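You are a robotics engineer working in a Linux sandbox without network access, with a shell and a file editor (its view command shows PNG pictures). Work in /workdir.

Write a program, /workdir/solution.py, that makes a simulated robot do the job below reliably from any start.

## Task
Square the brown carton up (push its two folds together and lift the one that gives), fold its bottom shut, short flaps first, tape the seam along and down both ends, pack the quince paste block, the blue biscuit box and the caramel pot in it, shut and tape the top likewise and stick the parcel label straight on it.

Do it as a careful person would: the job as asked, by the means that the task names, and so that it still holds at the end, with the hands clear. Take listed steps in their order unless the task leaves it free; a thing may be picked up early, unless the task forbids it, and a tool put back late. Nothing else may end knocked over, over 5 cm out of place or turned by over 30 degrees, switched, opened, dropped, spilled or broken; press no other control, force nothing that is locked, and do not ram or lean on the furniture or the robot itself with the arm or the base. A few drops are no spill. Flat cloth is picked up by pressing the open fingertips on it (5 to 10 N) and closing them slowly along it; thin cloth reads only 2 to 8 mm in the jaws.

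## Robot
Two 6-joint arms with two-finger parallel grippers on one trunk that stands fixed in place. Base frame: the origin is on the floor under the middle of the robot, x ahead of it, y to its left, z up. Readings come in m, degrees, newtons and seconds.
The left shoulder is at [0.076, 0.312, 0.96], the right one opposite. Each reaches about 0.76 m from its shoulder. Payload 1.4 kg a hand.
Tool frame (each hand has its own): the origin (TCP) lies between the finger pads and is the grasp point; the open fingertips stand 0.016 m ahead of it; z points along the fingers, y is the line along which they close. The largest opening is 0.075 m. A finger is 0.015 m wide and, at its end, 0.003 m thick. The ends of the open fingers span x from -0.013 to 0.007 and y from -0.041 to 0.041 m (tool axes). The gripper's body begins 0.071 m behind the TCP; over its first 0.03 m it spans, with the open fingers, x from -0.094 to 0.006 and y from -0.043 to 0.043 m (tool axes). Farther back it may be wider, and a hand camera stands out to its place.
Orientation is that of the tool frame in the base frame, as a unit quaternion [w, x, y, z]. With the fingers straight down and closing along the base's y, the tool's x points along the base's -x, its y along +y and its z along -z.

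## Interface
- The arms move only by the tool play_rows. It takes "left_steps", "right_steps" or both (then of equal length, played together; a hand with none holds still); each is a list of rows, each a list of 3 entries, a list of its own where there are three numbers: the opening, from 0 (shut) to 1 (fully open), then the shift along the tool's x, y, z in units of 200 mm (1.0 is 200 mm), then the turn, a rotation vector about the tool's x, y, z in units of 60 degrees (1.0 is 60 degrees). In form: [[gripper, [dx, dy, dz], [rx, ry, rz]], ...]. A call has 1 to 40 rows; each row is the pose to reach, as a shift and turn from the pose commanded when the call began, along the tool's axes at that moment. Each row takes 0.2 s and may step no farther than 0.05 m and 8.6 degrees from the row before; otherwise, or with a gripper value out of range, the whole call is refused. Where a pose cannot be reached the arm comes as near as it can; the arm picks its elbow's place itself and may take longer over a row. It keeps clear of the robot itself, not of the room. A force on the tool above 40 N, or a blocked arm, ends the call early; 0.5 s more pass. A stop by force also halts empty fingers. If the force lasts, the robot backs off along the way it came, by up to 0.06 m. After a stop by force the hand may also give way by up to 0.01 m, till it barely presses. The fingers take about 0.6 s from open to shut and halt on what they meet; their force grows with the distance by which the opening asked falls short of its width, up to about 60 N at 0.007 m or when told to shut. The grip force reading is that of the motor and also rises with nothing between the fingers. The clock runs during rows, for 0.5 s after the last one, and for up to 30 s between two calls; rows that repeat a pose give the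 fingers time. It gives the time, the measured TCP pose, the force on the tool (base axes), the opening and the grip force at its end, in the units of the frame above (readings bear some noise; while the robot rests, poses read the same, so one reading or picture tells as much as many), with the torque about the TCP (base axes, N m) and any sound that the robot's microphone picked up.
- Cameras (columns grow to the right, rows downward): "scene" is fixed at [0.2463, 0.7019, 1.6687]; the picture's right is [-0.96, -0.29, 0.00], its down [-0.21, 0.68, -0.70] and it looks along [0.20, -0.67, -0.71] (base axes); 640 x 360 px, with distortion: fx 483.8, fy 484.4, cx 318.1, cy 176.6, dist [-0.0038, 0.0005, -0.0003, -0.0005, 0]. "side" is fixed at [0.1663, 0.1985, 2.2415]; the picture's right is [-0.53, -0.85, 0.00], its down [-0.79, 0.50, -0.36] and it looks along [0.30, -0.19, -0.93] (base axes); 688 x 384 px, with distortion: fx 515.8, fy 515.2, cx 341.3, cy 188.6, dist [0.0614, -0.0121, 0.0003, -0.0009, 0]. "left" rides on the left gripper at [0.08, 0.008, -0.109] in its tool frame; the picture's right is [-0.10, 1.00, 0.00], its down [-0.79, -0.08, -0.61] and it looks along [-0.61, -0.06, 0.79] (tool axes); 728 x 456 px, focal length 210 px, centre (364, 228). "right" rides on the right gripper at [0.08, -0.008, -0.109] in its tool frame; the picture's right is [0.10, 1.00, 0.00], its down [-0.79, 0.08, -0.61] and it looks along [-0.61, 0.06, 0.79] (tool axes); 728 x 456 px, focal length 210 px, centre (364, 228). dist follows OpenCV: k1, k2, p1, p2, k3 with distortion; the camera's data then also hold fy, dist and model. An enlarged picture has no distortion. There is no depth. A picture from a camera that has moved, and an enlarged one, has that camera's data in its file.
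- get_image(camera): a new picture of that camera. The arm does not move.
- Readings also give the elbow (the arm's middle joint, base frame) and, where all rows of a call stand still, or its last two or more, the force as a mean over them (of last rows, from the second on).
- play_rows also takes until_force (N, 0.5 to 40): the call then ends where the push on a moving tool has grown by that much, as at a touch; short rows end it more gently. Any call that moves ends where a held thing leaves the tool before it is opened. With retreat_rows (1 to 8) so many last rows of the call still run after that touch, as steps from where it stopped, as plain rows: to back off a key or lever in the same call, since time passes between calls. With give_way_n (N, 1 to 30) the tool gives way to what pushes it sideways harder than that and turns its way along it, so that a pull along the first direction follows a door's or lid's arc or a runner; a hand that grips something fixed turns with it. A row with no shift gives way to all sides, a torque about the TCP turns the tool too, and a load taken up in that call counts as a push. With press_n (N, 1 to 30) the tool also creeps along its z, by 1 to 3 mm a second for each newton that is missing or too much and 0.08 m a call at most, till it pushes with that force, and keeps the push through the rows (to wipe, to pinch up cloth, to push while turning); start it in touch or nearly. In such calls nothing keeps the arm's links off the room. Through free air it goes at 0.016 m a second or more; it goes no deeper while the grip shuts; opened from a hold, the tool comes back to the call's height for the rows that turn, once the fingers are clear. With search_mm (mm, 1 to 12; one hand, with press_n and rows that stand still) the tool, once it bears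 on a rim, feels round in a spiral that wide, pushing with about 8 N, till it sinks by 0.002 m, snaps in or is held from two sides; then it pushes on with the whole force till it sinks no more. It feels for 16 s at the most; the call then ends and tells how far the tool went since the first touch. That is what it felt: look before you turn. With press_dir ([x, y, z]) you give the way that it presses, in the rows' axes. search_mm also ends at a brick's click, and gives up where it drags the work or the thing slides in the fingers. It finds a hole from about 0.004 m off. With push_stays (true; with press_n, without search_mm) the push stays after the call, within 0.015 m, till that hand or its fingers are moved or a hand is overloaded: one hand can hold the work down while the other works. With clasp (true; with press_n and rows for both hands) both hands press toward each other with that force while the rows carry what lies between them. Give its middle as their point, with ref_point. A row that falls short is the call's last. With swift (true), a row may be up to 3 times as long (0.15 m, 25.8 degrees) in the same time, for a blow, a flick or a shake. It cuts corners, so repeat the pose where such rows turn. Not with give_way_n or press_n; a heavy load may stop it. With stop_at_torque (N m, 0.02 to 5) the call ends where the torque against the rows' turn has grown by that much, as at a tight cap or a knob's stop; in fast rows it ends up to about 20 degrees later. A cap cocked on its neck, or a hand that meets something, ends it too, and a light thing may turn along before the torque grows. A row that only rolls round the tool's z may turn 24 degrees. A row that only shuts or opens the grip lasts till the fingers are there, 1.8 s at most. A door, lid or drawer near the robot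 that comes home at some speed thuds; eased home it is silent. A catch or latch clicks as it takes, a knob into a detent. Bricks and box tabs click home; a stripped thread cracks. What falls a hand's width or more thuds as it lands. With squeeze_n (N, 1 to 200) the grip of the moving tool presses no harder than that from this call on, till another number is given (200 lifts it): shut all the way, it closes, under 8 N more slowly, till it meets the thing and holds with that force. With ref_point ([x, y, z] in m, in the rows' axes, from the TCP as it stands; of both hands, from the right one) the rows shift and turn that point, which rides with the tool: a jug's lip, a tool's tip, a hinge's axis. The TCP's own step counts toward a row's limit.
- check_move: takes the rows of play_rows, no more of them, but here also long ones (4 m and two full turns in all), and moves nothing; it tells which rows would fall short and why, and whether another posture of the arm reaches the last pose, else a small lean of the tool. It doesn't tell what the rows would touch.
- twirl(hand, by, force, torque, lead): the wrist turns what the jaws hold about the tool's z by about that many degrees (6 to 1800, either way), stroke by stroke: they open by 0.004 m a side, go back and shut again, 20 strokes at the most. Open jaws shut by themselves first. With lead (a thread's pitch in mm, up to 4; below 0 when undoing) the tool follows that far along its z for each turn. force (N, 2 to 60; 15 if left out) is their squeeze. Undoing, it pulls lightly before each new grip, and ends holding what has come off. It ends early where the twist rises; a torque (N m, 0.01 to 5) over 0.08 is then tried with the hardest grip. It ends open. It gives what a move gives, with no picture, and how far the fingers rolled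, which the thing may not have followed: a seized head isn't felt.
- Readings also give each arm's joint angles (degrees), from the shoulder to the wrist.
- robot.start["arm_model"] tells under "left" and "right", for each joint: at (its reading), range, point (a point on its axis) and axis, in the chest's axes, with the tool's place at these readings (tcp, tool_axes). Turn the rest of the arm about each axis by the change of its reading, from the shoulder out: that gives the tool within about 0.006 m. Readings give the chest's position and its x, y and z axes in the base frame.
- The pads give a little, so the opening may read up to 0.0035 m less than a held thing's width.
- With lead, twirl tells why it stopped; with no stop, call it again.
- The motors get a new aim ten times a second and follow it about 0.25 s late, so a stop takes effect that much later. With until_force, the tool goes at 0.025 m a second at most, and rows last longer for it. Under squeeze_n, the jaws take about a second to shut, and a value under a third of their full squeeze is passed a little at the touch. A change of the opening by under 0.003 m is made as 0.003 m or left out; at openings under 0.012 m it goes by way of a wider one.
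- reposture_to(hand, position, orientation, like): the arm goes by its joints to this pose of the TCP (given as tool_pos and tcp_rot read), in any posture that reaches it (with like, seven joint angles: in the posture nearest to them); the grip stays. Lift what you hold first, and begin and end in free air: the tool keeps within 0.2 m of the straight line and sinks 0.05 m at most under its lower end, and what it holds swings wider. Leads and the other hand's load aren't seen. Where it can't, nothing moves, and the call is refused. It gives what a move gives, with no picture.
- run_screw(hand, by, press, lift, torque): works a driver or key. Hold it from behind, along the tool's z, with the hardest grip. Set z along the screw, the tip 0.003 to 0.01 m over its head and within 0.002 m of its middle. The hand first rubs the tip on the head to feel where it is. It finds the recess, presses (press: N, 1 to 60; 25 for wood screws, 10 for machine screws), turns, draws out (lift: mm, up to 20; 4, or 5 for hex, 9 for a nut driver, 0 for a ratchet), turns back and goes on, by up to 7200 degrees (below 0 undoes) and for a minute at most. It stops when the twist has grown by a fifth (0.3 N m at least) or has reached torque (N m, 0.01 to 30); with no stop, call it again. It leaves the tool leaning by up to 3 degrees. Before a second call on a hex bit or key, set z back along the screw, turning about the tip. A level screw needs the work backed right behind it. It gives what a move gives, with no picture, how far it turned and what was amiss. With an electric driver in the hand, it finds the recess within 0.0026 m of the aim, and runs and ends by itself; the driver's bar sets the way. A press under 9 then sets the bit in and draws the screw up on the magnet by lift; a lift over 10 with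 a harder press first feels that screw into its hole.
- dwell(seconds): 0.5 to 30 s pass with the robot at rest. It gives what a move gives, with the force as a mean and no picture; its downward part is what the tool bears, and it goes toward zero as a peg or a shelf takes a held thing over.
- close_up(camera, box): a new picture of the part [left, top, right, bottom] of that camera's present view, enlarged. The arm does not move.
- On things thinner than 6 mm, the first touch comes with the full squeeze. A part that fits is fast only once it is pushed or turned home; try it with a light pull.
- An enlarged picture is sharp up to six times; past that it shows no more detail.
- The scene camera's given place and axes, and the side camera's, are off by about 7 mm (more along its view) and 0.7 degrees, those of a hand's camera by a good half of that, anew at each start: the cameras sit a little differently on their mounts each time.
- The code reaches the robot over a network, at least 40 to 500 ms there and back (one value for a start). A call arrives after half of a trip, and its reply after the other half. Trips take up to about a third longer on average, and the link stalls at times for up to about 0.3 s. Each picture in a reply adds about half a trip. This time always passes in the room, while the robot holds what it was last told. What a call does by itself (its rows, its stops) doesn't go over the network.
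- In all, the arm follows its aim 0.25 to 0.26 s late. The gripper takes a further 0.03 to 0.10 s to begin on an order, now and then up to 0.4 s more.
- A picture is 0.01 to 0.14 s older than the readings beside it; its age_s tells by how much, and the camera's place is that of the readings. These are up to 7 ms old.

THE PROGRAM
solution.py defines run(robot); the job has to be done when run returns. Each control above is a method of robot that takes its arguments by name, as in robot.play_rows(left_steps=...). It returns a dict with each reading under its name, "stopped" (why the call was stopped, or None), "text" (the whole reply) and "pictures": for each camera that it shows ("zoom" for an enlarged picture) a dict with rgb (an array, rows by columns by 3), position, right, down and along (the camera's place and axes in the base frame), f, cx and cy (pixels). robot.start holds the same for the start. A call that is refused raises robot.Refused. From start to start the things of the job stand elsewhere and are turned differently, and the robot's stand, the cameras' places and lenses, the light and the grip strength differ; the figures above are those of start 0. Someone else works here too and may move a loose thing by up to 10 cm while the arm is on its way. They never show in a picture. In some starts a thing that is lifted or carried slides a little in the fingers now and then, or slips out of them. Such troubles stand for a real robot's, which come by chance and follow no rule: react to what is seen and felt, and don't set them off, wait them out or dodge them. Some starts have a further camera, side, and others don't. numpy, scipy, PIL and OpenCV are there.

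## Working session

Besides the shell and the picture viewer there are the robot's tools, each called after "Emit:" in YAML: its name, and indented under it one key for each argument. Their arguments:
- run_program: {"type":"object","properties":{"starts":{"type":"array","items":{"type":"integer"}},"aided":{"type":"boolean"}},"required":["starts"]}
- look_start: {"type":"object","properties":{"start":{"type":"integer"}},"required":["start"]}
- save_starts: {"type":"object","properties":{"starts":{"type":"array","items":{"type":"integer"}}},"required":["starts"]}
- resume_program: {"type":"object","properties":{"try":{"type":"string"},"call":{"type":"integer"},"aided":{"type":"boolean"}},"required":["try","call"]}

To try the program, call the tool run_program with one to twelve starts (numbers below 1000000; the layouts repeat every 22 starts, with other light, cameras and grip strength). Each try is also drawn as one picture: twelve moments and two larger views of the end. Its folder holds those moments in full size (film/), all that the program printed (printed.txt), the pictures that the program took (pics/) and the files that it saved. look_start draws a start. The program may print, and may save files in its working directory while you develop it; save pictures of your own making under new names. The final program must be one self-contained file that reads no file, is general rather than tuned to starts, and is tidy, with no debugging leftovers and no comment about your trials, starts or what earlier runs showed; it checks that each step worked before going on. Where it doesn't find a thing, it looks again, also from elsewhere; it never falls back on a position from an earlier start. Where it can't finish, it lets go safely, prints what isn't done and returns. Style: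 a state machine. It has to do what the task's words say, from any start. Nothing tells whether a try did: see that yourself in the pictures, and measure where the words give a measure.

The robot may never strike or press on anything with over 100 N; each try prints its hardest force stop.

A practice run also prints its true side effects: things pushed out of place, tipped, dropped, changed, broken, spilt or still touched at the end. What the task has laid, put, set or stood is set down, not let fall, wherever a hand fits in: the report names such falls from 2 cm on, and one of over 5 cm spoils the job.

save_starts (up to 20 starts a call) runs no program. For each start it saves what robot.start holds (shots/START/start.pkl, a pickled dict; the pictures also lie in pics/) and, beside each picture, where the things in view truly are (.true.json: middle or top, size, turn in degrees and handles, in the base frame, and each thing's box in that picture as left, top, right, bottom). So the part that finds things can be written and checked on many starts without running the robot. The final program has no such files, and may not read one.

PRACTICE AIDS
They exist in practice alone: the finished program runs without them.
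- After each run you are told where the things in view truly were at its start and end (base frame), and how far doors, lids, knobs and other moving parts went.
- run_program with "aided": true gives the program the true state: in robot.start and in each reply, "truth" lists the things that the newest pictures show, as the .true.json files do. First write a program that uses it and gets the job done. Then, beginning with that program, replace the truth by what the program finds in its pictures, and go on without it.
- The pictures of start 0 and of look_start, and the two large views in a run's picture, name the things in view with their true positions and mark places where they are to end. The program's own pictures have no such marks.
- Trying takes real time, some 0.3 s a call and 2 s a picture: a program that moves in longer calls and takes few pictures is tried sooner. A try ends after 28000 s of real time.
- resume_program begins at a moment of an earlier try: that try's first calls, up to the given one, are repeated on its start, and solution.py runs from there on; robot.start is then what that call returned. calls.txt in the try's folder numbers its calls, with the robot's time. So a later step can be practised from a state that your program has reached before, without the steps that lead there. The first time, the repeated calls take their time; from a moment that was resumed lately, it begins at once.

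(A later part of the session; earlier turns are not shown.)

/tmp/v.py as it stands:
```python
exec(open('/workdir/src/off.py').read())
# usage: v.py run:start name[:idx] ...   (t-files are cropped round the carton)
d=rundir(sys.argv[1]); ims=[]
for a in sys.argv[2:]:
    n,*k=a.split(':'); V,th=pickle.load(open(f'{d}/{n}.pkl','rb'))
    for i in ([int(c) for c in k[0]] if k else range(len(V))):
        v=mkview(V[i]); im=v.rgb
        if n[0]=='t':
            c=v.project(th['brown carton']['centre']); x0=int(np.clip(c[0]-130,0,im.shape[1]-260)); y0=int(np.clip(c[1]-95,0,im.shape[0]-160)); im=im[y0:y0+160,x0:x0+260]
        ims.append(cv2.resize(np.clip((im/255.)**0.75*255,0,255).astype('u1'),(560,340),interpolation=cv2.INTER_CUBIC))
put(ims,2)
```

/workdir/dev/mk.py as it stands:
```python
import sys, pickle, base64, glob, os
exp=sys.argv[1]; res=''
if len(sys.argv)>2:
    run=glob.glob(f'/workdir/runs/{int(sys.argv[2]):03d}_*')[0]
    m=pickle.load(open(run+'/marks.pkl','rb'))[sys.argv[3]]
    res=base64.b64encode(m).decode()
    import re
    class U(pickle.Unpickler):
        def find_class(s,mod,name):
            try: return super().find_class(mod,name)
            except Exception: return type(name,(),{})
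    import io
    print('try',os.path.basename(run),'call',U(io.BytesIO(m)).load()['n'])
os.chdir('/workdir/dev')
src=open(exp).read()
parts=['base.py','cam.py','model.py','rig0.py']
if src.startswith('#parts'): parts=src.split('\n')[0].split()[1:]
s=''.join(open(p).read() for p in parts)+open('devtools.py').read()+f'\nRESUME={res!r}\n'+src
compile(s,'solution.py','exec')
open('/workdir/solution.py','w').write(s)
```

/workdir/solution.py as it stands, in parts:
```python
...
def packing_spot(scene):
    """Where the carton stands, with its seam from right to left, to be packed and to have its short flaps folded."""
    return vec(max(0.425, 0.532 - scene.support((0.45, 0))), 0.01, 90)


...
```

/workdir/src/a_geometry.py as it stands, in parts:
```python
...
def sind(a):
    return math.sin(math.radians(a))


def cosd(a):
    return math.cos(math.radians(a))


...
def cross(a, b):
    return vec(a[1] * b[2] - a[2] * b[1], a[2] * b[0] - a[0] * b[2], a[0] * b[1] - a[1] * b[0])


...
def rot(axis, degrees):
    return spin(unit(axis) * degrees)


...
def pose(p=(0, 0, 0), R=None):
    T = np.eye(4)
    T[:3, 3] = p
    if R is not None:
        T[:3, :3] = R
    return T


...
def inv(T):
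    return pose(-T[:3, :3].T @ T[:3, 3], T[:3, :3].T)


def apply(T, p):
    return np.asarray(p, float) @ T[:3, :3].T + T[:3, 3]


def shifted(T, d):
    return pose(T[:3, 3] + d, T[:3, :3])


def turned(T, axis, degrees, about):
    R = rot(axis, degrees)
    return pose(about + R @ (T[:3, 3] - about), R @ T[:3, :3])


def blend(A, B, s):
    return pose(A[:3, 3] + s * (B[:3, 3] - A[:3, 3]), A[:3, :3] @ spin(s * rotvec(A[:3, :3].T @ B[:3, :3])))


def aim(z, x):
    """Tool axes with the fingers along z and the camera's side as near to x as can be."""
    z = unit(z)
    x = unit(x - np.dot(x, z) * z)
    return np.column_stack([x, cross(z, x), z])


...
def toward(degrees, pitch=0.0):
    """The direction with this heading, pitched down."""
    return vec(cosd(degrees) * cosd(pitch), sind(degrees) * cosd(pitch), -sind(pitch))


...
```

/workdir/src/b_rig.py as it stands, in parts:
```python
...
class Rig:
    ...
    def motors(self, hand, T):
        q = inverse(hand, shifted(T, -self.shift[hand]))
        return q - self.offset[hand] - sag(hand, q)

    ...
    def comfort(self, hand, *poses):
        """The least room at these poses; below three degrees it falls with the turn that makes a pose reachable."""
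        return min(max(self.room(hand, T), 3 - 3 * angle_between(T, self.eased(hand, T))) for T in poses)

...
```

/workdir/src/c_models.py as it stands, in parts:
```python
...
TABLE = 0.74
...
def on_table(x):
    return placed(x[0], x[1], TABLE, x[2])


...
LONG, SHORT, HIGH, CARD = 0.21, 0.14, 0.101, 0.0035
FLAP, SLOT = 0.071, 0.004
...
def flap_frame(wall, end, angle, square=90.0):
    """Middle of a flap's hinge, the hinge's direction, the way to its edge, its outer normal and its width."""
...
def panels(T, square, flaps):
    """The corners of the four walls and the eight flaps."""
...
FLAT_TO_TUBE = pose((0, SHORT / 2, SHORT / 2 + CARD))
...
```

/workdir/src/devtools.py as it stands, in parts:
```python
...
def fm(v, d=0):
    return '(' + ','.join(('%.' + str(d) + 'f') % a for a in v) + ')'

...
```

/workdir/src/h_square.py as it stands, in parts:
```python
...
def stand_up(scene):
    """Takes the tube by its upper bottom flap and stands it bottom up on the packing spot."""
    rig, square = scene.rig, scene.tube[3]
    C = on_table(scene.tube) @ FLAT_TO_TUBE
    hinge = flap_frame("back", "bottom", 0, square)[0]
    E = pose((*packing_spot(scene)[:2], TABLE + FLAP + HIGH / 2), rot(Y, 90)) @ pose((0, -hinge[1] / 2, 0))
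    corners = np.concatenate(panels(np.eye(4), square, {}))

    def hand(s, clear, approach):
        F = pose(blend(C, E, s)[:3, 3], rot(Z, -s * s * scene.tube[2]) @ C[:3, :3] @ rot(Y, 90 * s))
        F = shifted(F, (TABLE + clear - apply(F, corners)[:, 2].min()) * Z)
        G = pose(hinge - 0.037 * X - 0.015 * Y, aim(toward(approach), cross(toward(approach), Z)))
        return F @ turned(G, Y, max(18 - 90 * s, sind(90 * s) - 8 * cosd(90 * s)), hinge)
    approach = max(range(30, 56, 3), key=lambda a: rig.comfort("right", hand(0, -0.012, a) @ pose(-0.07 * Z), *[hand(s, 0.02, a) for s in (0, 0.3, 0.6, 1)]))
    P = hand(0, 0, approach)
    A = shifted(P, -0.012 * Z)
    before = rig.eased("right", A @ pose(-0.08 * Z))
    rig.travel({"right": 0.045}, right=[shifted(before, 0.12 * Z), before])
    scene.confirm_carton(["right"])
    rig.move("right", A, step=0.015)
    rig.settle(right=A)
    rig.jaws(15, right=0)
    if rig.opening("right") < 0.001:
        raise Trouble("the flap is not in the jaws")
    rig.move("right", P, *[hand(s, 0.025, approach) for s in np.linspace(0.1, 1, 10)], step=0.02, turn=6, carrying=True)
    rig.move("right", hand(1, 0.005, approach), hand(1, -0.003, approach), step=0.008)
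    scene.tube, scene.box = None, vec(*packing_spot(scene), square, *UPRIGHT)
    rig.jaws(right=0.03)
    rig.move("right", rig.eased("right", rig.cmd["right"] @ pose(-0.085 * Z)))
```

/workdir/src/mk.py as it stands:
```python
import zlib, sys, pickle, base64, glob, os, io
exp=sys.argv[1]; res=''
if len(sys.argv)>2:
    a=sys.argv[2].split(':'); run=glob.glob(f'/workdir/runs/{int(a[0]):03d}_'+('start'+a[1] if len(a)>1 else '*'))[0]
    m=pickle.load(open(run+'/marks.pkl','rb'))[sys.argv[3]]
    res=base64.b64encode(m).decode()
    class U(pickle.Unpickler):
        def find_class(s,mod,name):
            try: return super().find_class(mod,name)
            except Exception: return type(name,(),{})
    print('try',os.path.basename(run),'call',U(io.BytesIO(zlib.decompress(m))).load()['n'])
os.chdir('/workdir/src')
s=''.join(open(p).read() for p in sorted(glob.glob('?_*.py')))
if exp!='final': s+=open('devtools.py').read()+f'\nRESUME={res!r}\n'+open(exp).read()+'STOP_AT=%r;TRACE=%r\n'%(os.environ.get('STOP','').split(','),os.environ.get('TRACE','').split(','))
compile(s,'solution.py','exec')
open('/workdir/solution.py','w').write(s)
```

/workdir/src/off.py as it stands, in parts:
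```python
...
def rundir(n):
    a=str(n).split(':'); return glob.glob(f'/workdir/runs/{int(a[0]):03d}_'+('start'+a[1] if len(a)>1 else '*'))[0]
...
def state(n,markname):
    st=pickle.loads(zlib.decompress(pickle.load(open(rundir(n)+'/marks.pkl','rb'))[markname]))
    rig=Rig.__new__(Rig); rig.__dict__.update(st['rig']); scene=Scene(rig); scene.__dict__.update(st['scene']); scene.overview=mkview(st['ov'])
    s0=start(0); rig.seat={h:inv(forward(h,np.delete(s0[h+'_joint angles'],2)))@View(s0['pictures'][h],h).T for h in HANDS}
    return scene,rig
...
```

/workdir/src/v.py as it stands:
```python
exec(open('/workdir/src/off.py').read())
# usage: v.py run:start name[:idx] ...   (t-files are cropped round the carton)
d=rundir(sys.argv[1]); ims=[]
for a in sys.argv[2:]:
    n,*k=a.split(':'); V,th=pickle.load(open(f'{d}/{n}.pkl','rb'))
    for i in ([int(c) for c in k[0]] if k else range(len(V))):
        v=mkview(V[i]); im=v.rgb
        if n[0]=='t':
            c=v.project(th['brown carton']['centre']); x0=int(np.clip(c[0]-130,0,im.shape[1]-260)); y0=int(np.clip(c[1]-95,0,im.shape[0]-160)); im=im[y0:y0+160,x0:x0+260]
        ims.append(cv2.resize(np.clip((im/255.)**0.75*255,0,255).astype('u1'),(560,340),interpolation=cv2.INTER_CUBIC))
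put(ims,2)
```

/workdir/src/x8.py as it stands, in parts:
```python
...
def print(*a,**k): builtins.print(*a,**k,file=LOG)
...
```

View /workdir/runs/089_start7/film.png

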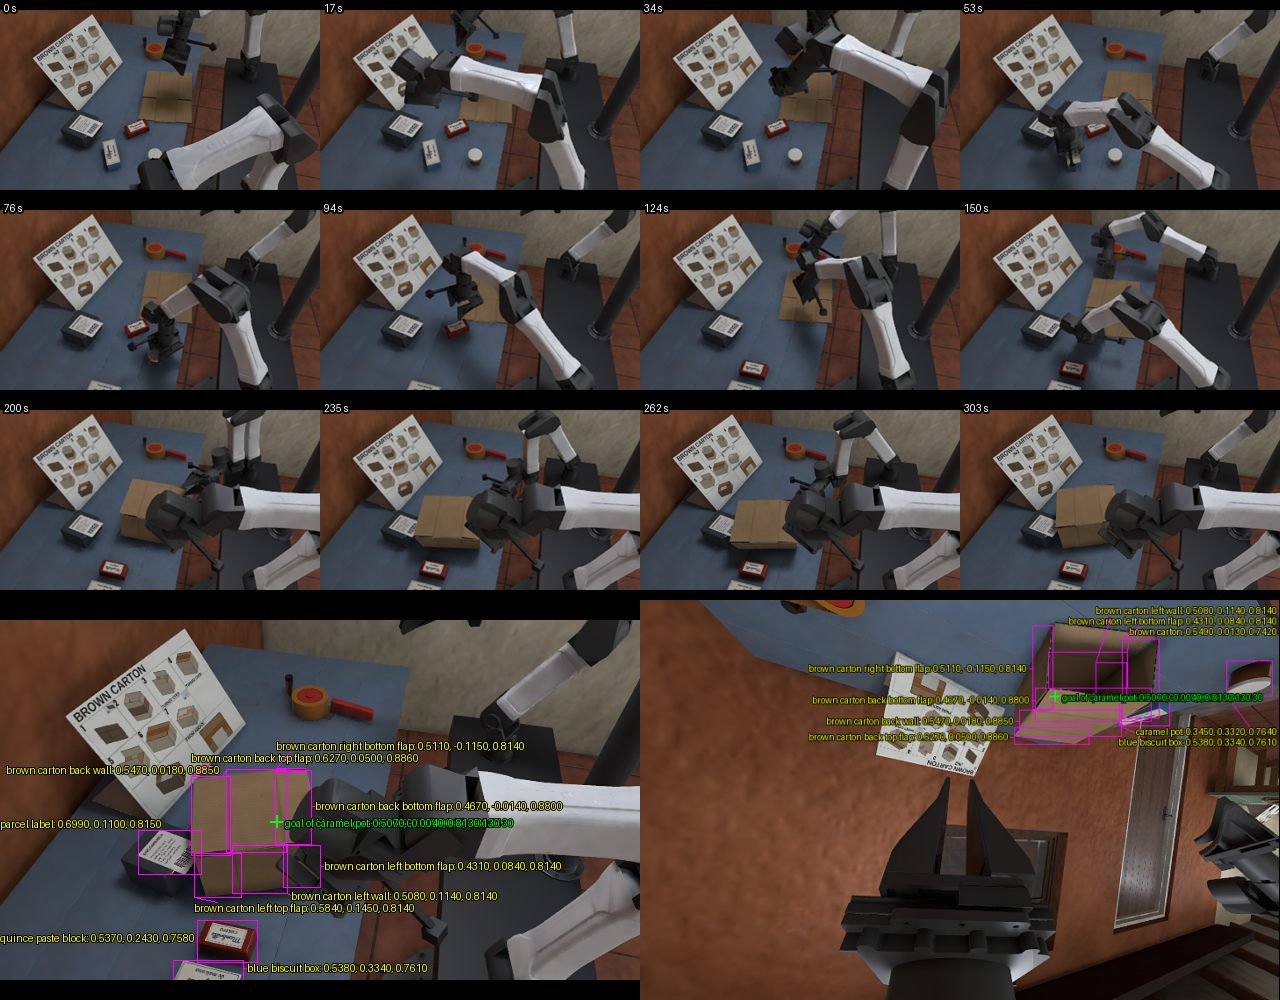

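```bash
cd /workdir/src; cat off.py | head -90; sed -n 25,45p ../runs/089_start7/log.txt | cut -c1-200; python3 v.py 89:7 t131 t150
```

```text
import os,pickle,json,glob,sys
for p in sorted(glob.glob('/workdir/src/?_*.py'))+['/workdir/src/devtools.py']: exec(compile(open(p).read(),p,'exec'))
def start(i): return pickle.load(open(f'/workdir/shots/{i}/start.pkl','rb'))
def true0(i):
    th={}
    for f in glob.glob(f'/workdir/shots/{i%22}/pics/*.true.json')+glob.glob(f'/workdir/shots/{i%22+22}/pics/*.true.json'):
        for t in json.load(open(f))['things']: th.setdefault(t['name'],t)
    return th
def rundir(n):
    a=str(n).split(':'); return glob.glob(f'/workdir/runs/{int(a[0]):03d}_'+('start'+a[1] if len(a)>1 else '*'))[0]
def loadv(n,name):
    b=rundir(n)+'/'+name
    v=View.__new__(View); v.camera='scene'; v.__dict__.update(pickle.load(open(b+'.pkl','rb'))); v.rgb=np.array(Image.open(b+'.png').convert('RGB')); return v
def loadp(path):
    d=json.load(open(path.replace('.png','.json'))); d['rgb']=np.array(Image.open(path).convert('RGB')); return View(d,path.split('_')[-1][:-4])
def ortho(v,origin,ex,ey,xr,yr,res,grid=0.02):
    """image columns along ex, rows along -ey"""
    xs=np.arange(xr[0],xr[1],res); ys=np.arange(yr[1],yr[0],-res)
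    P=np.asarray(origin)+xs[None,:,None]*ex+ys[:,None,None]*ey
    uv=v.project(P).astype('f4'); im=cv2.remap(v.rgb,uv[...,0],uv[...,1],cv2.INTER_LINEAR)
    im=np.clip((im/255.)**0.7*255*1.15,0,255).astype('u1')
    if grid:
        for g in np.arange(math.ceil(xr[0]/grid),xr[1]/grid):
            c=int(round((g*grid-xr[0])/res))
            if c<im.shape[1]: im[::5,c]=(255,255,0); cv2.putText(im,'%d'%round(g*grid*1000),(c+1,10),0,0.35,(255,255,255),1)
        for g in np.arange(math.ceil(yr[0]/grid),yr[1]/grid):
            r=int(round((yr[1]-g*grid)/res))
            if r<im.shape[0]: im[r,::5]=(255,255,0); cv2.putText(im,'%d'%round(g*grid*1000),(1,r-1),0,0.35,(255,255,255),1)
    return im
def put(ims,cols=2,out='/tmp/m.png'):
    h=max(i.shape[0] for i in ims); w=max(i.shape[1] for i in ims)
    W=np.zeros((h*((len(ims)+cols-1)//cols),w*cols,3),'u1')
    for j,i in enumerate(ims): W[(j//cols)*h:(j//cols)*h+i.shape[0],(j%cols)*w:(j%cols)*w+i.shape[1]]=i if i.ndim==3 else i[...,None]
    Image.fromarray(W).save(out)
def mkview(d):
    v=View.__new__(View); v.__dict__.update(d); return v
def survey(n):
    V,th=pickle.load(open(rundir(n)+'/survey.pkl','rb')); return [mkview(d) for d in V],th
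def line(im,v,P,col,closed=True):
    P=np.asarray(P)
    if (apply(inv(v.T),P)[:,2]>0.03).all(): cv2.polylines(im,[np.int32(np.clip(v.project(P),-3000,3000)*16)],closed,col,1,cv2.LINE_AA,4)
def draw_truth(v,th):
    im=v.rgb.copy()
    for n,t in th.items():
        if 'carton' in n or 'size' not in t or 'gun' in n or 'feeder' in n: continue
        s=vec(*t['size'])/2; R=rot(Z,t['yaw']); c=np.array(t['centre'])
        line(im,v,[c+R@(s*(a,b,1)) for a,b in ((1,1),(1,-1),(-1,-1),(-1,1))],(0,255,0))
    C,sq,fl=true_carton(th)
    for w,e in FLAPS:
        if w in ('back','left') or sq>20:
            h,a,d,n,wd=flap_frame(w,e,fl.get((w,e),0),sq); line(im,v,apply(C,[h+a*wd/2,h+a*wd/2+d*FLAP,h-a*wd/2+d*FLAP,h-a*wd/2]),(255,255,0))
    return im
def state(n,markname):
    st=pickle.loads(zlib.decompress(pickle.load(open(rundir(n)+'/marks.pkl','rb'))[markname]))
    rig=Rig.__new__(Rig); rig.__dict__.update(st['rig']); scene=Scene(rig); scene.__dict__.update(st['scene']); scene.overview=mkview(st['ov'])
    s0=start(0); rig.seat={h:inv(forward(h,np.delete(s0[h+'_joint angles'],2)))@View(s0['pictures'][h],h).T for h in HANDS}
    return scene,rig
def rebuild(rig,path,camera=None):
    v=loadp(path); cam=v.camera=camera or v.camera; zoomed='zoom' in path
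    if cam in HANDS:
        v.seat=rig.seat[cam]; v.joints=inverse(cam,v.T@inv(v.seat)); v.T=rig.true_pose(cam,v.joints)@rig.mount[cam]@v.seat
    else: v.T=rig.mount[cam]@v.seat
    v.colours=colours_of(v.rgb,np.median(rig.table_tones[cam],axis=0) if hasattr(rig,'table_tones') else rig.table_tone[cam]); return v
def pics(n,cam): return sorted(glob.glob(f'{rundir(n)}/pics/*_{cam}.png'))
def drawn(v,bodies,cls=False):
    im=PAL[v.colours].copy() if cls else v.rgb.copy(); o=outline(v,v.T,bodies)
    if o:
        for p in o[3]: cv2.circle(im,tuple(np.int32(np.round(p))),1,(0,255,0),-1)
    return im
def shot_index(run):
    calls=[l.split() for l in open(rundir(run)+'/calls.txt') if l[0].isdigit()]
    ns=[int(c[0]) for c in calls if c[-1] in ('get_image','close_up')]
    fs=sorted((p for p in glob.glob(rundir(run)+'/pics/*.png') if not os.path.basename(p).startswith('000_')),key=lambda p:int(os.path.basename(p).split('_')[0]))
    return dict(zip(ns[len(ns)-len(fs):],fs))
def shot(rig,run,call):
    p=shot_index(run)[call]; return rebuild(rig,p,'scene' if 'zoom' in p else None)
def bright(im): return np.clip((im/255.)**0.75*255,0,255).astype('u1')

_AV={}
def allviews(run):
    if run not in _AV:
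        D={}; f=open(rundir(run)+'/views.pkl','rb')
        try:
            while True: r=pickle.load(f); D[r[0]]=r[1:]
        except EOFError: pass
        fs=sorted((p for p in glob.glob(rundir(run)+'/pics/*.png') if not os.path.basename(p).startswith('000_')),key=lambda p:int(os.path.basename(p).split('_')[0]))
        _AV[run]=D,shot_index(run)
    return _AV[run]
def getview(run,n):
    D,I=allviews(run); d,tone,th,tools=D[n]; v=mkview(d); v.rgb=loadp(I[n]).rgb; v.colours=colours_of(v.rgb,tone); v.th,v.tools=th,tools; return v
   tube (500,-80,9,92) e (1,1,-1,-0) tilt0 a0.90
MARK stand142 t221
   confirm (-2,2,-1) 0.94

   at trouble L p(335,272,1063) e(-0,-1,-0) 0.2d F(1,0,1) o15.1 | R p(405,-36,874) e(1,5,12) 3.2d F(-0,1,1) o0.0
 T: sq109.6 bb=9 bt=-1 fb=1 lb=-2 p(527,19,814) x(0.98,0.20,-0.00) y(-0.20,0.98,0.00)
stand: the flap is not in the jaws
   tube (543,-48,10,92) e (2,1,-1,0) tilt0 a0.89
MARK stand161 t248
   confirm (-2,1,-0) 0.94

   at trouble L p(335,272,1064) e(-0,-0,1) 0.6d F(0,-0,1) o30.1 | R p(451,-8,876) e(-1,11,24) 5.7d F(-1,0,4) o0.0
 T: sq115.3 bb=9 bt=-1 fb=1 lb=-2 p(544,28,814) x(0.97,0.24,0.00) y(-0.24,0.97,-0.00)
stand: the flap is not in the jaws
   tube (563,-40,14,92) e (2,1,-1,-0) tilt0 a0.91
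MARK stand180 t275
   confirm (-2,1,-0) 0.93

   at trouble L p(336,272,1063) e(1,-0,-0) 0.3d F(-0,0,2) o45.1 | R p(473,-5,884) e(-1,1,3) 0.8d F(-0,-0,1) o0.0
 T: sq110.2 bb=8 bt=-1 fb=1 ft=1 lb=-2 p(549,13,814) x(0.93,0.37,0.00) y(-0.37,0.93,0.00)
stand: the flap is not in the jawsTraceback (most recent call last):
  File "/workdir/src/v.py", line 5, in <module>
    n,*k=a.split(':'); V,th=pickle.load(open(f'{d}/{n}.pkl','rb'))
                                        ~~~~^^^^^^^^^^^^^^^^^^^^^
FileNotFoundError: [Errno 2] No such file or directory: '/workdir/runs/089_start7/t131.pkl'
```

View /tmp/m.png

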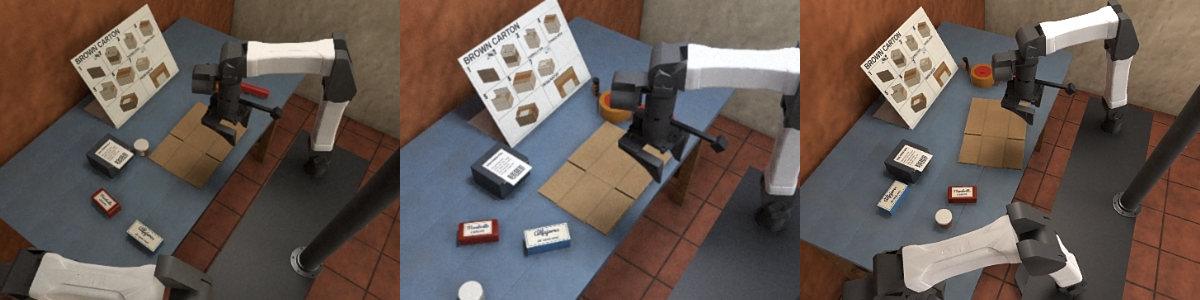

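```bash
cd /workdir/src; ls ../runs/089_start7/*.pkl | xargs -n1 basename | tr '\n' ' '; cat > /tmp/a.py <<'E'
exec(open('/workdir/src/off.py').read())
import re
for run,mk in [('89:7','stand123'),('89:7','stand142'),('89:6','stand106'),('89:15','stand116')]+[(f'80:{s}',None) for s in (1,3,5,9,12)]:
    try:
        if mk is None: mk=[k for k in pickle.load(open(rundir(run)+'/marks.pkl','rb')) if k.startswith('stand')][0]
    except Exception: continue
    scene,rig=state(run,mk); square=scene.tube[3]
    C = on_table(scene.tube) @ FLAT_TO_TUBE
    hinge = flap_frame("back", "bottom", 0, square)[0]
    E = pose((*packing_spot(scene)[:2], TABLE + FLAP + HIGH / 2), rot(Y, 90)) @ pose((0, -hinge[1] / 2, 0))
    corners = np.concatenate(panels(np.eye(4), square, {}))
    def hand(s, clear, approach):
        F = pose(blend(C, E, s)[:3, 3], rot(Z, -s * s * scene.tube[2]) @ C[:3, :3] @ rot(Y, 90 * s))
        F = shifted(F, (TABLE + clear - apply(F, corners)[:, 2].min()) * Z)
        G = pose(hinge - 0.037 * X - 0.015 * Y, aim(toward(approach), cross(toward(approach), Z)))
        return F @ turned(G, Y, max(18 - 90 * s, sind(90 * s) - 8 * cosd(90 * s)), hinge)
    print(run,fm(scene.tube*(1000,1000,1,1)),fm(packing_spot(scene)*(1000,1000,1)),fm(rig.offset['right']),fm(hinge*1000))
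    for a in (24,30,36,42,48,54):
        print('   ',a,[round(rig.comfort('right',T)) for T in [hand(0, -0.012, a) @ pose(-0.07 * Z), *[hand(s, 0.02, a) for s in (0, 0.3, 0.6, 1)]]], 'cam',fm(1000*(apply(inv(C)@hand(0,-0.012,a),(0.08,-0.008,-0.109))-hinge)))
E
python3 /tmp/a.py; python3 v.py 89:7 t132 t151
```

```text
marks.pkl t132.pkl t151.pkl t170.pkl t189.pkl v093.pkl v097.pkl v103.pkl v107.pkl v123.pkl v126.pkl v142.pkl v145.pkl v161.pkl v164.pkl v180.pkl v183.pkl v199.pkl views.pkl 89:7 (456,-97,3,92) (425,10,90) (0,-1,1,-9,2,0) (-50,5,72)
    24 [13, 27, 39, 54, -33] cam (-96,-132,28)
    30 [9, 24, 37, 54, -24] cam (-84,-139,24)
    36 [6, 22, 35, 53, -15] cam (-72,-144,20)
    42 [5, 21, 33, 52, -6] cam (-59,-147,16)
    48 [5, 20, 32, 51, 2] cam (-46,-150,11)
    54 [5, 20, 32, 51, 16] cam (-32,-150,7)
89:7 (500,-80,9,92) (425,10,90) (0,-1,1,-9,2,0) (-50,5,72)
    24 [16, 32, 39, 51, -33] cam (-96,-132,28)
    30 [14, 30, 38, 50, -24] cam (-84,-139,24)
    36 [14, 29, 37, 49, -15] cam (-72,-144,20)
    42 [14, 29, 37, 48, -6] cam (-59,-147,16)
    48 [16, 30, 36, 48, 2] cam (-46,-150,11)
    54 [19, 30, 36, 47, 16] cam (-32,-150,7)
89:6 (472,-73,-1,94) (425,10,90) (0,-1,1,2,0,-1) (-50,10,71)
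    24 [21, 32, 42, 63, -12] cam (-96,-132,28)
    30 [16, 27, 39, 61, -3] cam (-84,-139,24)
    36 [10, 22, 36, 59, 9] cam (-72,-144,20)
    42 [3, 18, 33, 58, 22] cam (-59,-147,16)
    48 [-2, 14, 31, 58, 32] cam (-46,-150,11)
    54 [-7, 11, 30, 58, 39] cam (-32,-150,7)
89:15 (474,-95,-0,93) (425,10,90) (0,-1,1,1,0,4) (-50,7,72)
    24 [15, 28, 39, 56, -15] cam (-96,-132,28)
    30 [11, 25, 36, 55, -5] cam (-84,-139,24)
    36 [7, 21, 33, 53, 4] cam (-72,-144,20)
    42 [2, 17, 31, 52, 19] cam (-59,-147,16)
    48 [-3, 14, 29, 52, 30] cam (-46,-150,11)
    54 [-6, 11, 29, 52, 38] cam (-32,-150,7)
80:1 (412,-73,1,92) (425,10,90) (-0,0,-0,3,-1,-2) (-50,6,72)
    24 [14, 23, 34, 64, -9] cam (-96,-132,28)
    30 [7, 19, 30, 62, 0] cam (-84,-139,24)
    36 [2, 16, 27, 61, 14] cam (-72,-144,20)
    42 [-5, 12, 24, 60, 26] cam (-59,-147,16)
    48 [-17, 7, 22, 57, 35] cam (-46,-150,11)
    54 [-29, 2, 21, 54, 41] cam (-32,-150,7)
80:3 (475,-69,2,93) (434,10,90) (1,-1,0,0,2,-3) (-50,6,72)
    24 [16, 30, 40, 62, -16] cam (-96,-132,28)
    30 [12, 26, 36, 61, -7] cam (-84,-139,24)
    36 [8, 22, 34, 59, 2] cam (-72,-144,20)
    42 [2, 18, 32, 58, 17] cam (-59,-147,16)
    48 [-2, 15, 30, 58, 28] cam (-46,-150,11)
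    54 [-5, 12, 30, 55, 36] cam (-32,-150,7)
80:5 (470,-83,5,92) (425,10,90) (-0,-0,1,1,-1,0) (-50,6,72)
    24 [12, 25, 37, 58, -10] cam (-96,-132,28)
    30 [8, 22, 34, 57, -1] cam (-84,-139,24)
    36 [4, 18, 31, 55, 13] cam (-72,-144,20)
    42 [-2, 15, 29, 54, 24] cam (-59,-147,16)
    48 [-7, 12, 28, 54, 33] cam (-46,-150,11)
    54 [-7, 9, 27, 53, 41] cam (-32,-150,7)
80:9 (465,-67,3,92) (474,10,90) (1,0,1,-0,3,-3) (-50,5,72)
    24 [15, 29, 40, 60, -38] cam (-96,-132,28)
    30 [11, 24, 37, 58, -29] cam (-84,-139,24)
    36 [5, 20, 35, 57, -20] cam (-72,-144,20)
    42 [-1, 16, 33, 56, -12] cam (-59,-147,16)
    48 [-5, 12, 32, 56, -4] cam (-46,-150,11)
    54 [-8, 10, 31, 50, 5] cam (-32,-150,7)
```

View /tmp/m.png

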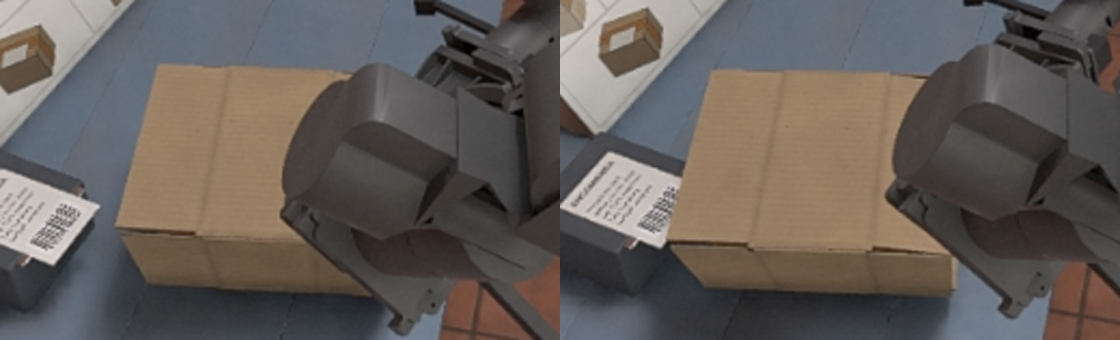

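```bash
cd /workdir/src; cat > /tmp/a.py <<'E'
exec(open('/workdir/src/off.py').read())
for run,mk in [('89:7','stand123'),('80:9',None),('80:1',None)]:
    if mk is None: mk=[k for k in pickle.load(open(rundir(run)+'/marks.pkl','rb')) if k.startswith('stand')][0]
    scene,rig=state(run,mk); square=scene.tube[3]
    C = on_table(scene.tube) @ FLAT_TO_TUBE
    hinge = flap_frame("back", "bottom", 0, square)[0]
    corners = np.concatenate(panels(np.eye(4), square, {}))
    def hand(s, clear, approach):
        F = pose(blend(C, E, s)[:3, 3], rot(Z, -s * s * scene.tube[2]) @ C[:3, :3] @ rot(Y, 90 * s))
        F = shifted(F, (TABLE + clear - apply(F, corners)[:, 2].min()) * Z)
        G = pose(hinge - 0.037 * X - 0.015 * Y, aim(toward(approach), cross(toward(approach), Z)))
        return F @ turned(G, Y, max(18 - 90 * s, sind(90 * s) - 8 * cosd(90 * s)), hinge)
    print(run)
    for dy in (0,-.02,-.04,-.06):
      E = pose((*(packing_spot(scene)[:2]+(0,dy)), TABLE + FLAP + HIGH / 2), rot(Y, 90)) @ pose((0, -hinge[1] / 2, 0))
      print('  ',dy,[round(rig.comfort('right',hand(1,0.02,a))) for a in (33,36,39,42,45)],fm(rig.motors('right',hand(1,0.02,42))))
E
python3 /tmp/a.py; grep -A6 'MARK stand' ../runs/080_start9/log.txt | cut -c1-200; cat i_flaps.py
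```

```text
89:7
   0 [-19, -15, -11, -6, -2] (24,65,4,91,50,-59)
   -0.02 [-15, -11, -7, -3, 1] (22,65,8,93,50,-61)
   -0.04 [-12, -8, -5, -1, 2] (20,65,12,95,49,-64)
   -0.06 [-11, -7, -4, -1, 2] (18,59,24,91,48,-66)
80:9
   0 [-24, -20, -16, -12, -8] (22,65,-4,81,48,-56)
   -0.02 [-21, -17, -13, -9, -5] (20,65,1,83,47,-59)
   -0.04 [-17, -13, -10, -6, -3] (18,64,4,85,47,-61)
   -0.06 [-14, -11, -7, -4, -1] (16,64,7,87,46,-64)
80:1
   0 [6, 14, 21, 26, 30] (27,43,51,60,54,-54)
   -0.02 [14, 20, 24, 28, 32] (25,41,55,60,53,-56)
   -0.04 [17, 21, 24, 27, 31] (22,39,57,61,52,-59)
   -0.06 [18, 21, 24, 26, 29] (20,38,60,62,52,-62)
MARK stand160 t253
   confirm (0,0,-0) 0.60
   box (472,10,89,90,-0,-0,0,-0) e (-5,1,-0,-0,3,-4,3,-4)  a0.86
MARK first_flaps174 t278
   confirm (-1,0,-0) 0.83
   shorts (-9,-9)
   box (445,2,94,93,30,80,-0,88) e (-4,2,-0,-1,2,6,-5,-2) z910 tilt2 a0.86


# ================================================================ folding the flaps
# All in the rim frame. A flap's angle is 0 upright and 90 shut; let go, it springs back by nearly half.

HOOKING_TIP = STRAIGHT_EDGE + 0.018 * Y


def lean_axes(along, across, camera):
    """Fingers that point down, leaning along and across the seam, with the camera at this heading."""
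    return aim(vec(math.tan(math.radians(along)), math.tan(math.radians(across)), -1), toward(camera))


def flap_normal(out, a):
    return cosd(a) * out + sind(a) * Z


def on_flap(out, a, along, off=0.0):
    """A point off the outer face of the flap on the side `out`, so far along from its hinge."""
    hinge = out * (LONG + CARD) / 2 - 0.004 * Z if out[0] else out * (SHORT + CARD) / 2
    return hinge + along * (cosd(a) * Z - sind(a) * out) + (CARD / 2 + off) * flap_normal(out, a)


def from_end(hand, lean):
    s = side_of(hand)
    return rot(X, -lean) @ aim((-s * sind(60), 0, -cosd(60)), s * X)


def arrive(scene, widths, **poses):
    """Brings the hands down to their poses, making sure on the way that the carton is still in its place."""
    rig = scene.rig
    rig.travel(widths, **{h: [rig.eased(h, shifted(T, up * Z)) for up in (0.1, 0.06)] for h, T in poses.items()})
    scene.confirm_carton(list(poses))
    poses = {h: rig.eased(h, T) for h, T in poses.items()}
    rig.go(poses, step=0.015)
    rig.settle(**poses)


def bend_outward(scene, flaps, most, forces):
    """Each hand pushes a flap outward, against the other's push; flaps gives for each its side, its angle and the hand's axes."""
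    rig, W = scene.rig, scene.rim()

    def bending(share, off=0.0, force=0.0, up=0.0):
        stage = {}
        for h, (out, first, R) in flaps.items():
            a = first - share * (first + most)
            T = at_point(on_flap(out, a, 0.054, -0.009 - off) + up * Z, R)
            stage[h] = rig.order(h, W @ T, force * W[:3, :3] @ flap_normal(out, a - 12 * sind(2 * a)))
        return stage
    arrive(scene, {h: 0 for h in HANDS}, **bending(0, 0.02))
    rig.go(*[bending(s, 0, np.interp(s, (0, 0.2, 1), forces)) for s in np.linspace(0, 1, 7)], step=0.008)
    rig.go(bending(0.8), bending(0.45), bending(0.35, 0.005, up=0.07), step=0.012)


def spread_long_flaps(scene):
    """A long flap that leans inward would bar the short ones' way."""
    bend_outward(scene, {"left": (-Y, scene.box[4], lean_axes(-42, 0, 0)), "right": (Y, scene.box[6], lean_axes(42, 0, 180))}, 25, (2, 3, 4))
    scene.box[[4, 6]] = -3


def flare_short_flaps(scene):
    """Makes room for the hand that packs."""
    bend_outward(scene, {h: (side_of(h) * X, scene.box[6 - side_of(h)], lean_axes(-17 * side_of(h), -20, 90 + 16 * side_of(h))) for h in HANDS},
                 78, (2, 4, 5))
    scene.box[[5, 7]] = -34


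def fold_short_flaps(scene):
    """The inner finger of each hand folds a short flap; the jaws end astride the far long flap."""
    rig, W = scene.rig, scene.rim()
    first = {"left": scene.box[5], "right": scene.box[7]}

    def folding(share, off=0.0, push=1.0):
        stage = {}
        for h in HANDS:
            out, R, a = side_of(h) * X, from_end(h, 15), first[h] + share * (105 - first[h])
            point = vec(np.interp(a, (20, 60), (-0.011, 0.006)), np.sign(R[1, 1]) * 0.039, 0.016)
            T = W @ at_point(on_flap(out, a, np.interp(a, (0, 30, 90), (0.052, 0.058, 0.048)), off) - 0.034 * Y, R, point)
            force = push * np.interp(a, (first[h], first[h] + 15, 105), (2, 4.5, 5.5))
            stage[h] = rig.order(h, T, -force * W[:3, :3] @ flap_normal(out, a - 15 * sind(2 * min(a, 90))), point)
        return stage
    arrive(scene, {h: 0.075 for h in HANDS}, **folding(0, 0.02, 0))
    rig.go(*map(folding, np.linspace(0, 1, 10)), step=0.008, turn=4, squeeze_n=20)
    heights = [apply(inv(W) @ rig.tool(h), STRAIGHT_EDGE)[2] for h in HANDS]
    print('   shorts', fm(1000 * np.array(heights)))
    if max(heights) > 0.03:
        raise Trouble("a short flap doesn't go down")


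def half_folded(scene):
    """Whether the far long flap already keeps the short ones down."""
    return scene.box[4] > 14 and min(scene.box[[5, 7]]) > 70


def fold_first_flaps(scene):
    """Folds the short flaps, leans the far long flap over them, hands it over to the left fingers and presses it shut."""
    rig, W = scene.rig, scene.rim()

    def astride(hand, lean, up, x=0.06, force=0.0):
        p = -Y * (SHORT + CARD) / 2 + side_of(hand) * x * X + up * (rot(X, -lean) @ Z)
        return rig.order(hand, W @ at_point(p, from_end(hand, lean), STRAIGHT_EDGE), -force * Z)

    def pressing(a, force=0.0, width=0.022):
        """One fingertip lies on the flap, the other is hooked behind its edge."""
        R = rot(X, 6) @ aim((-1, 0, -1), X)
        point = vec(0.006, -np.sign(R[1, 1]) * width / 2, 0.016)
        return rig.order("left", W @ at_point(on_flap(-Y, a, 0.05) + 0.03 * X, R, point), force * (0.3 * cosd(a) * W[:3, 1] - Z), point)
    if half_folded(scene):
        arrive(scene, {h: 0.04 for h in HANDS}, **{h: astride(h, scene.box[4], 0.085) for h in HANDS})
    else:
        fold_short_flaps(scene)
    rig.go(*[{**{h: astride(h, lean, up, force=5) for h in HANDS}, "width": {h: width for h in HANDS}}
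             for lean, up, width in ((max(28, scene.box[4]), -0.006, 0.035), (48, 0, 0.016))], step=0.008, turn=4)
    rig.move("right", astride("right", 52, 0.004, force=6), width=0, step=0.008, squeeze_n=25)
    rig.jaws(right=0)
    if rig.opening("right") < 0.001:
        raise Trouble("the long flap is not in the jaws")
    rig.move("left", astride("left", 46, 0.022, 0.065), astride("left", 44, 0.04, 0.135), width=0.02, step=0.01)
    over = shifted(pressing(46, 0, 0.036), 0.012 * Z)
    rig.move("left", shifted(astride("left", 30, 0.045, 0.135), 0.04 * Z), shifted(over, 0.03 * Z), over, width=0.036, step=0.02)
    rig.settle(left=over)
    rig.go({"left": pressing(48, 2, 0.036)}, {"left": pressing(50, 3), "width": {"left": 0.022}}, {"left": pressing(52, 9)}, step=0.006)
    rig.jaws(right=0.02)
    rig.move("right", astride("right", 52, 0.045, 0.135), shifted(astride("right", 40, 0.045, 0.14), 0.05 * Z), step=0.01)
    if apply(inv(W) @ rig.tool("left"), STRAIGHT_EDGE)[2] < -0.008:
        raise Trouble("the fingers have slid off the long flap")
    rig.move("left", pressing(62, 10), pressing(76, 11), pressing(90, 14), step=0.008)
    rig.wait(3)
    rig.move("left", pressing(85), pressing(55, 0, 0.036), shifted(pressing(45, 0, 0.036), 0.06 * Z), width=0.036, step=0.012)
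    scene.box[4:] = ONE_FOLDED


def flap_pinch(a):
    """The right hand's pose on the left long flap, which leans by this angle."""
    return turned(pose((-0.085, 0.072, 0.04), lean_axes(40, 0, 180)), X, a, vec(0, 0.072, 0))


def on_left_flap(a):
    """The left hand over that flap: one fingertip lies on it, the other is hooked behind its edge."""
    return at_point(on_flap(Y, a, 0.05) + 0.01 * X, aim(toward(-35, 47), -Z), HOOKING_TIP)


def slide_way(scene, spot):
    """The carton's poses on its way to a spot; it stays near the robot as long as it can."""
    here, change = scene.box[:3], spot - scene.box[:3]
    return [rim_frame(here + change * (s ** 4 if change[0] > 0 else s, s, s), scene.legs) for s in np.linspace(0.1, 1, 10)]


def carry_by_flap(scene, spot, G):
    """Slides and turns the carton to a spot with the grip G on the upright long flap on its left, and keeps hold of that."""
    rig, W, goal = scene.rig, scene.rim(), rim_frame(spot, scene.legs)
    before = rig.eased("right", W @ G @ pose(-0.075 * Z))
    rig.travel({"right": 0.04}, right=[rig.eased("right", shifted(before, 0.05 * Z)), before])
    scene.confirm_carton(["right"])
    rig.move("right", W @ G, step=0.015)
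    rig.settle(right=W @ G)
    rig.jaws(40, right=0)
    if rig.opening("right") < 0.001:
        raise Trouble("the flap is not in the jaws")
    rig.move("right", *[T @ G for T in slide_way(scene, spot)], step=0.02, turn=6, carrying=True)
    rig.settle(right=goal @ G)
    scene.box = vec(*spot, *scene.box[3:])


def fold_second_long_flap(scene):
    """Leans the flap that the right hand holds, hands it over to the left fingers and presses it shut."""
    rig, W = scene.rig, scene.rim()

    def pressing(a, force=0.0, up=0.0):
        return rig.order("left", shifted(W @ on_left_flap(a), up * Z), -force * Z, HOOKING_TIP)
    rig.move("right", *[rig.order("right", W @ flap_pinch(a), -min(8, 4 + a / 8) * Z) for a in np.linspace(scene.box[6], 42, 6)], step=0.01, turn=4)
    slid = apply(rig.tool("right") @ inv(flap_pinch(0)), on_flap(Y, 0, 0.05)) - apply(W, on_flap(Y, 41, 0.05))
    print('slid', fm(1000 * slid))
    W = shifted(W, (slid @ W[:3, 1]) * W[:3, 1])
    over = pressing(41, up=slid[2] + 0.016)
    rig.travel({"left": 0.036}, left=[rig.eased("left", shifted(over, 0.06 * Z - 0.03 * W[:3, 0] + 0.03 * W[:3, 1])), over])
    rig.settle(left=over)
    rig.move("left", pressing(41, 2), pressing(45, 10), step=0.008)
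    rig.move("right", W @ flap_pinch(42), step=0.01)
    rig.jaws(right=0.014)
    rig.move("right", *[rig.eased("right", W @ shifted(flap_pinch(41), d)) for d in (vec(-0.025, -0.004, 0.008), vec(-0.06, -0.015, 0.025), vec(-0.06, -0.05, 0.07))], step=0.012)
    rig.move("left", pressing(58, 10), pressing(76, 11), pressing(90, 14), step=0.008)
    rig.wait(3)
    rig.move("left", pressing(85), pressing(55), pressing(45, up=0.06), step=0.012)
    scene.box[4:] = FOLDED
```

```bash
cd /workdir/runs; sed -n '/MARK stand/,/MARK turn/p' 089_start6/log.txt | cut -c1-220; echo; sed -n '/MARK flare/,$p' 089_start15/log.txt | cut -c1-220
```

```text
MARK stand106 t214
   confirm (-0,-1,-2) 0.78
   box (430,6,90,90,-0,-0,0,-0) e (-5,2,-0,-1,1,-2,-0,0)  a0.93
MARK first_flaps122 t247
   confirm (-1,-0,-0) 0.92
   shorts (-13,-9)
   box (412,2,94,91,35,84,0,86) e (-6,2,0,-0,-1,1,-0,0)  a0.90
MARK first_flaps147 t307
   confirm (-1,-1,-0) 0.92
   box (415,3,93,93,50,85,-1,88) e (-6,2,0,-1,-0,-0,1,-3)  a0.93
MARK second_flap169 t359
   spot (0.43,-0.18,-10.00) 10.0
   confirm (0,1,0) 0.86
slid (-2,3,0)
   box (421,-217,-25,91,49,86,21,87) e (-4,2,-0,-0,1,-0,2,-1)  a0.92
   (wide search 1)
MARK second_flap201 t424
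   spot (0.43,-0.18,-10.00) 10.0
   confirm (-1,0,1) 0.86
slid (0,2,3)
   box (439,-191,-14,91,49,87,51,87) e (-5,3,-0,1,-3,-7,1,-2)  a0.94
MARK tape223 t500
 slid (1.2,0.4,-3.7) [[93.  4.]] R(122,-145,27)T(118,-148,28,50,1,-1)
   confirm (1,-0,1) 0.89
   hold (-58,1,3)
   held box (439,-188,-14,91,90,90,90,90) e (-5,0,-0,1,-0,0,-0,0)  
   seen (3,3,0)
 slid (0.9,1.0,0.4) [[92. 10.]] R(140,-1,-37)T(140,-6,-35,79,0,-1)
 130,-44(131,-1,-47)0 120,-44(121,2,-42)1 120,-44(121,2,-43)1 120,-30(121,-0,-31)2 120,-14(121,-1,-11)3 120,-12(120,-1,-9)3 124,22(124,-0,23)3 102,22(102,3,20)3 100,14(100,-6,11)4 80,14(99,-4,11)4 60,14(69,-3,12)5 45,14(
 20,14(17,1,12)7 -10,14(-13,0,13)8 -40,14(-46,2,13)10 -70,14(-76,-1,11)12 -88,14(-90,0,11)13 -100,20(-101,3,18)13 slid (-0.2,1.1,0.8) [[85. 11.]] R(-101,3,18)T(-103,-2,20,43,0,-1)
 -129,18(-127,2,22)13 -126,-32(-127,1,-34)13 -118,-33(-119,-0,-35)13 -120,-32(-118,-2,-31)13 -120,-32(-118,-2,-32)14 -120,-26(-116,-2,-31)14 -120,-26(-116,-2,-27)14 -120,-16(-116,-1,-16)15 -120,-35(-117,5,-26)16 -120,-50
 -120,-50(-118,4,-51)17
   taped (1.0,1.0,1.0,1.0,1.0,1.0,1.0,1.0,1.0,1.0,1.0,1.0)
   box (439,-189,-14,90,90,90,90,90) e (-4,3,-0,-0,1,-5,-3,-4)  a0.95
MARK turn291 t644

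MARK flare285 t469
   confirm (-0,1,-0) 0.94
   box (427,11,89,90,1,-35,-0,-37) e (-4,3,0,-0,0,1,-3,1)  a0.97
MARK pack297 t484
   confirm (-0,1,-0) 0.89
   grip c (-1,1,3) 0.77 T(1,-3,3)tilt1
   down (-0,-1,-1)
   in c (-0,-2,0) 0.84 T(-0,-8,-2)tilt0
   box (427,11,89,90,1,-35,-0,-37) e (-4,3,0,-0,0,1,-3,1)  a0.96
   goods c(-63,-4,-72)y33 t0
MARK pack325 t517
   [336 play_rows] heard: thud

   at trouble L p(519,209,971) e(-0,0,0) 0.0d F(-0,-1,0) o26.0 | R p(317,-333,1099) e(4,1,3) 0.3d F(0,0,-0) o0.0
 T: sq90.2 bb=90 fb=90 lb=90 lt=-37 rb=90 rt=-35 p(427,11,793) x(-0.00,0.00,1.00) y(-0.01,-1.00,0.00)
pack: stopped in row 6 (left hand): the held thing left the tool; the commanded pose is now the measured one
   box (427,11,89,90,1,-35,-0,-37) e (-4,3,0,-0,0,2,-4,1)  a0.96
   goods c(-63,-4,-72)y33 t0
MARK pack347 t543
   confirm (0,2,-0) 0.89
   grip b (-3,1,6) 0.79 T(-5,-2,4)tilt7
   down (-3,0,1)
   in b (-6,-2,0) 0.73 T(-9,-6,-2)tilt3
   box (427,11,89,90,0,-35,-0,-37) e (-5,3,0,-0,0,2,-4,1)  a0.96
   goods c(-63,-4,-72)y33 t0 b(27,-2,-75)y-0 t3
MARK pack380 t580
   confirm (1,3,-0) 0.89
   grip q (-0,1,3) 0.75 T(-1,-1,3)tilt3
   down (-5,-1,1)
   in q (-9,-2,0) 0.86 T(-10,-6,-1)tilt3
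   box (427,11,89,90,0,-35,-0,-37) e (-5,3,0,-0,0,2,-4,1)  a0.96
   goods c(-63,-4,-72)y33 t0 b(27,-2,-75)y-0 t3 q(26,-1,-36)y-0 t3
MARK spread405 t610
   confirm (0,1,-0) 0.87
   box (427,11,89,90,-2,-35,-5,-37) e (-4,2,0,-0,0,0,1,2)  a0.96
   goods c(-63,-4,-72)y33 t0 b(27,-2,-75)y-0 t3 q(26,-1,-36)y-0 t3
MARK first_flaps417 t625
   confirm (0,1,-0) 0.84
   shorts (2,-9)
   box (425,10,88,90,49,86,-5,87) e (-4,3,0,0,0,-0,0,-3)  a0.96
   goods c(-63,-4,-72)y33 t0 b(27,-2,-75)y-0 t3 q(26,-1,-37)y-0 t3
MARK second_flap439 t670
   spot (0.49,-0.18,-10.00) 10.0
   confirm (0,-1,-0) 0.95
slid (2,5,2)
   box (493,-177,-9,90,48,87,50,87) e (-4,3,-0,0,-0,-2,-1,0)  a0.97
   goods c(-63,-4,-72)y33 t0 b(27,-2,-76)y-0 t3 q(25,-1,-37)y-0 t3
MARK tape464 t719
 slid (1.9,-0.6,-3.0) [[78.  6.]] R(122,-148,29)T(119,-151,33,49,-0,-1)
   confirm (-0,-1,1) 0.93
   hold (-60,-3,4)
   held box (493,-177,-9,90,90,90,90,90) e (-5,3,-0,0,-0,0,-0,0)  
   seen (-1,-1,1)
 slid (9.8,-0.2,-1.1) [[65.  7.]] R(138,4,-54)T(131,2,-48,80,-1,-1)
 130,-44(130,3,-49)0 130,-44(132,3,-37)0 130,-44(128,-0,-47)0 120,-44(124,1,-44)1 120,-44(123,1,-43)1 120,-30(124,-3,-25)1 120,-30(123,-1,-29)1 120,-14(121,-1,-15)2 120,-12(122,-1,-13)2 124,22(122,-1,16)2 124,22(126,1,25
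 20,14(15,2,10)6 -10,14(-13,3,11)7 -40,14(-46,1,11)9 -70,14(-74,1,11)11 -88,14(-91,1,10)12 -100,20(-100,4,15)12 slid (0.6,-0.0,2.3) [[62.  7.]] R(-100,4,15)T(-100,2,16,43,0,-0)
 -129,18(-128,3,21)12 -126,-32(-131,-1,-35)12 -126,-32(-127,-1,-35)12 -118,-33(-120,-1,-36)12 -120,-32(-120,-1,-31)12 -120,-32(-120,0,-33)13 -120,-26(-119,-1,-26)13 -120,-16(-119,-0,-19)14 -120,-35(-120,2,-29)14 -120,-50
 -120,-50(-122,4,-48)15
   taped (1.0,1.0,1.0,1.0,1.0,1.0,1.0,1.0,1.0,1.0,1.0,1.0)
   label (0.0,0.0,0.0) 0.00
   box (493,-177,-9,90,90,90,90,90) e (-5,3,0,-0,-3,1,-5,0)  a0.97
   true label (197,128,-28) yaw9 tilt 0 (-29,-27)
MARK label541 t839
   confirm label (2,-1,0)
   label (2.7,-2.5,-0.2) 0.87
   box (493,-176,-9,90,90,90,90,90) e (-5,3,0,0,-4,2,-5,0)  a0.97
   true label (2,23,2) yaw0 tilt 0 (2,2)
The job is done.
```

```bash
cd /workdir/src; sed -i 's/approach = max(range(30, 56, 3)/approach = max(range(33, 43, 3)/' h_square.py; python3 mk.py x8.py
```

```text
(no output)
```

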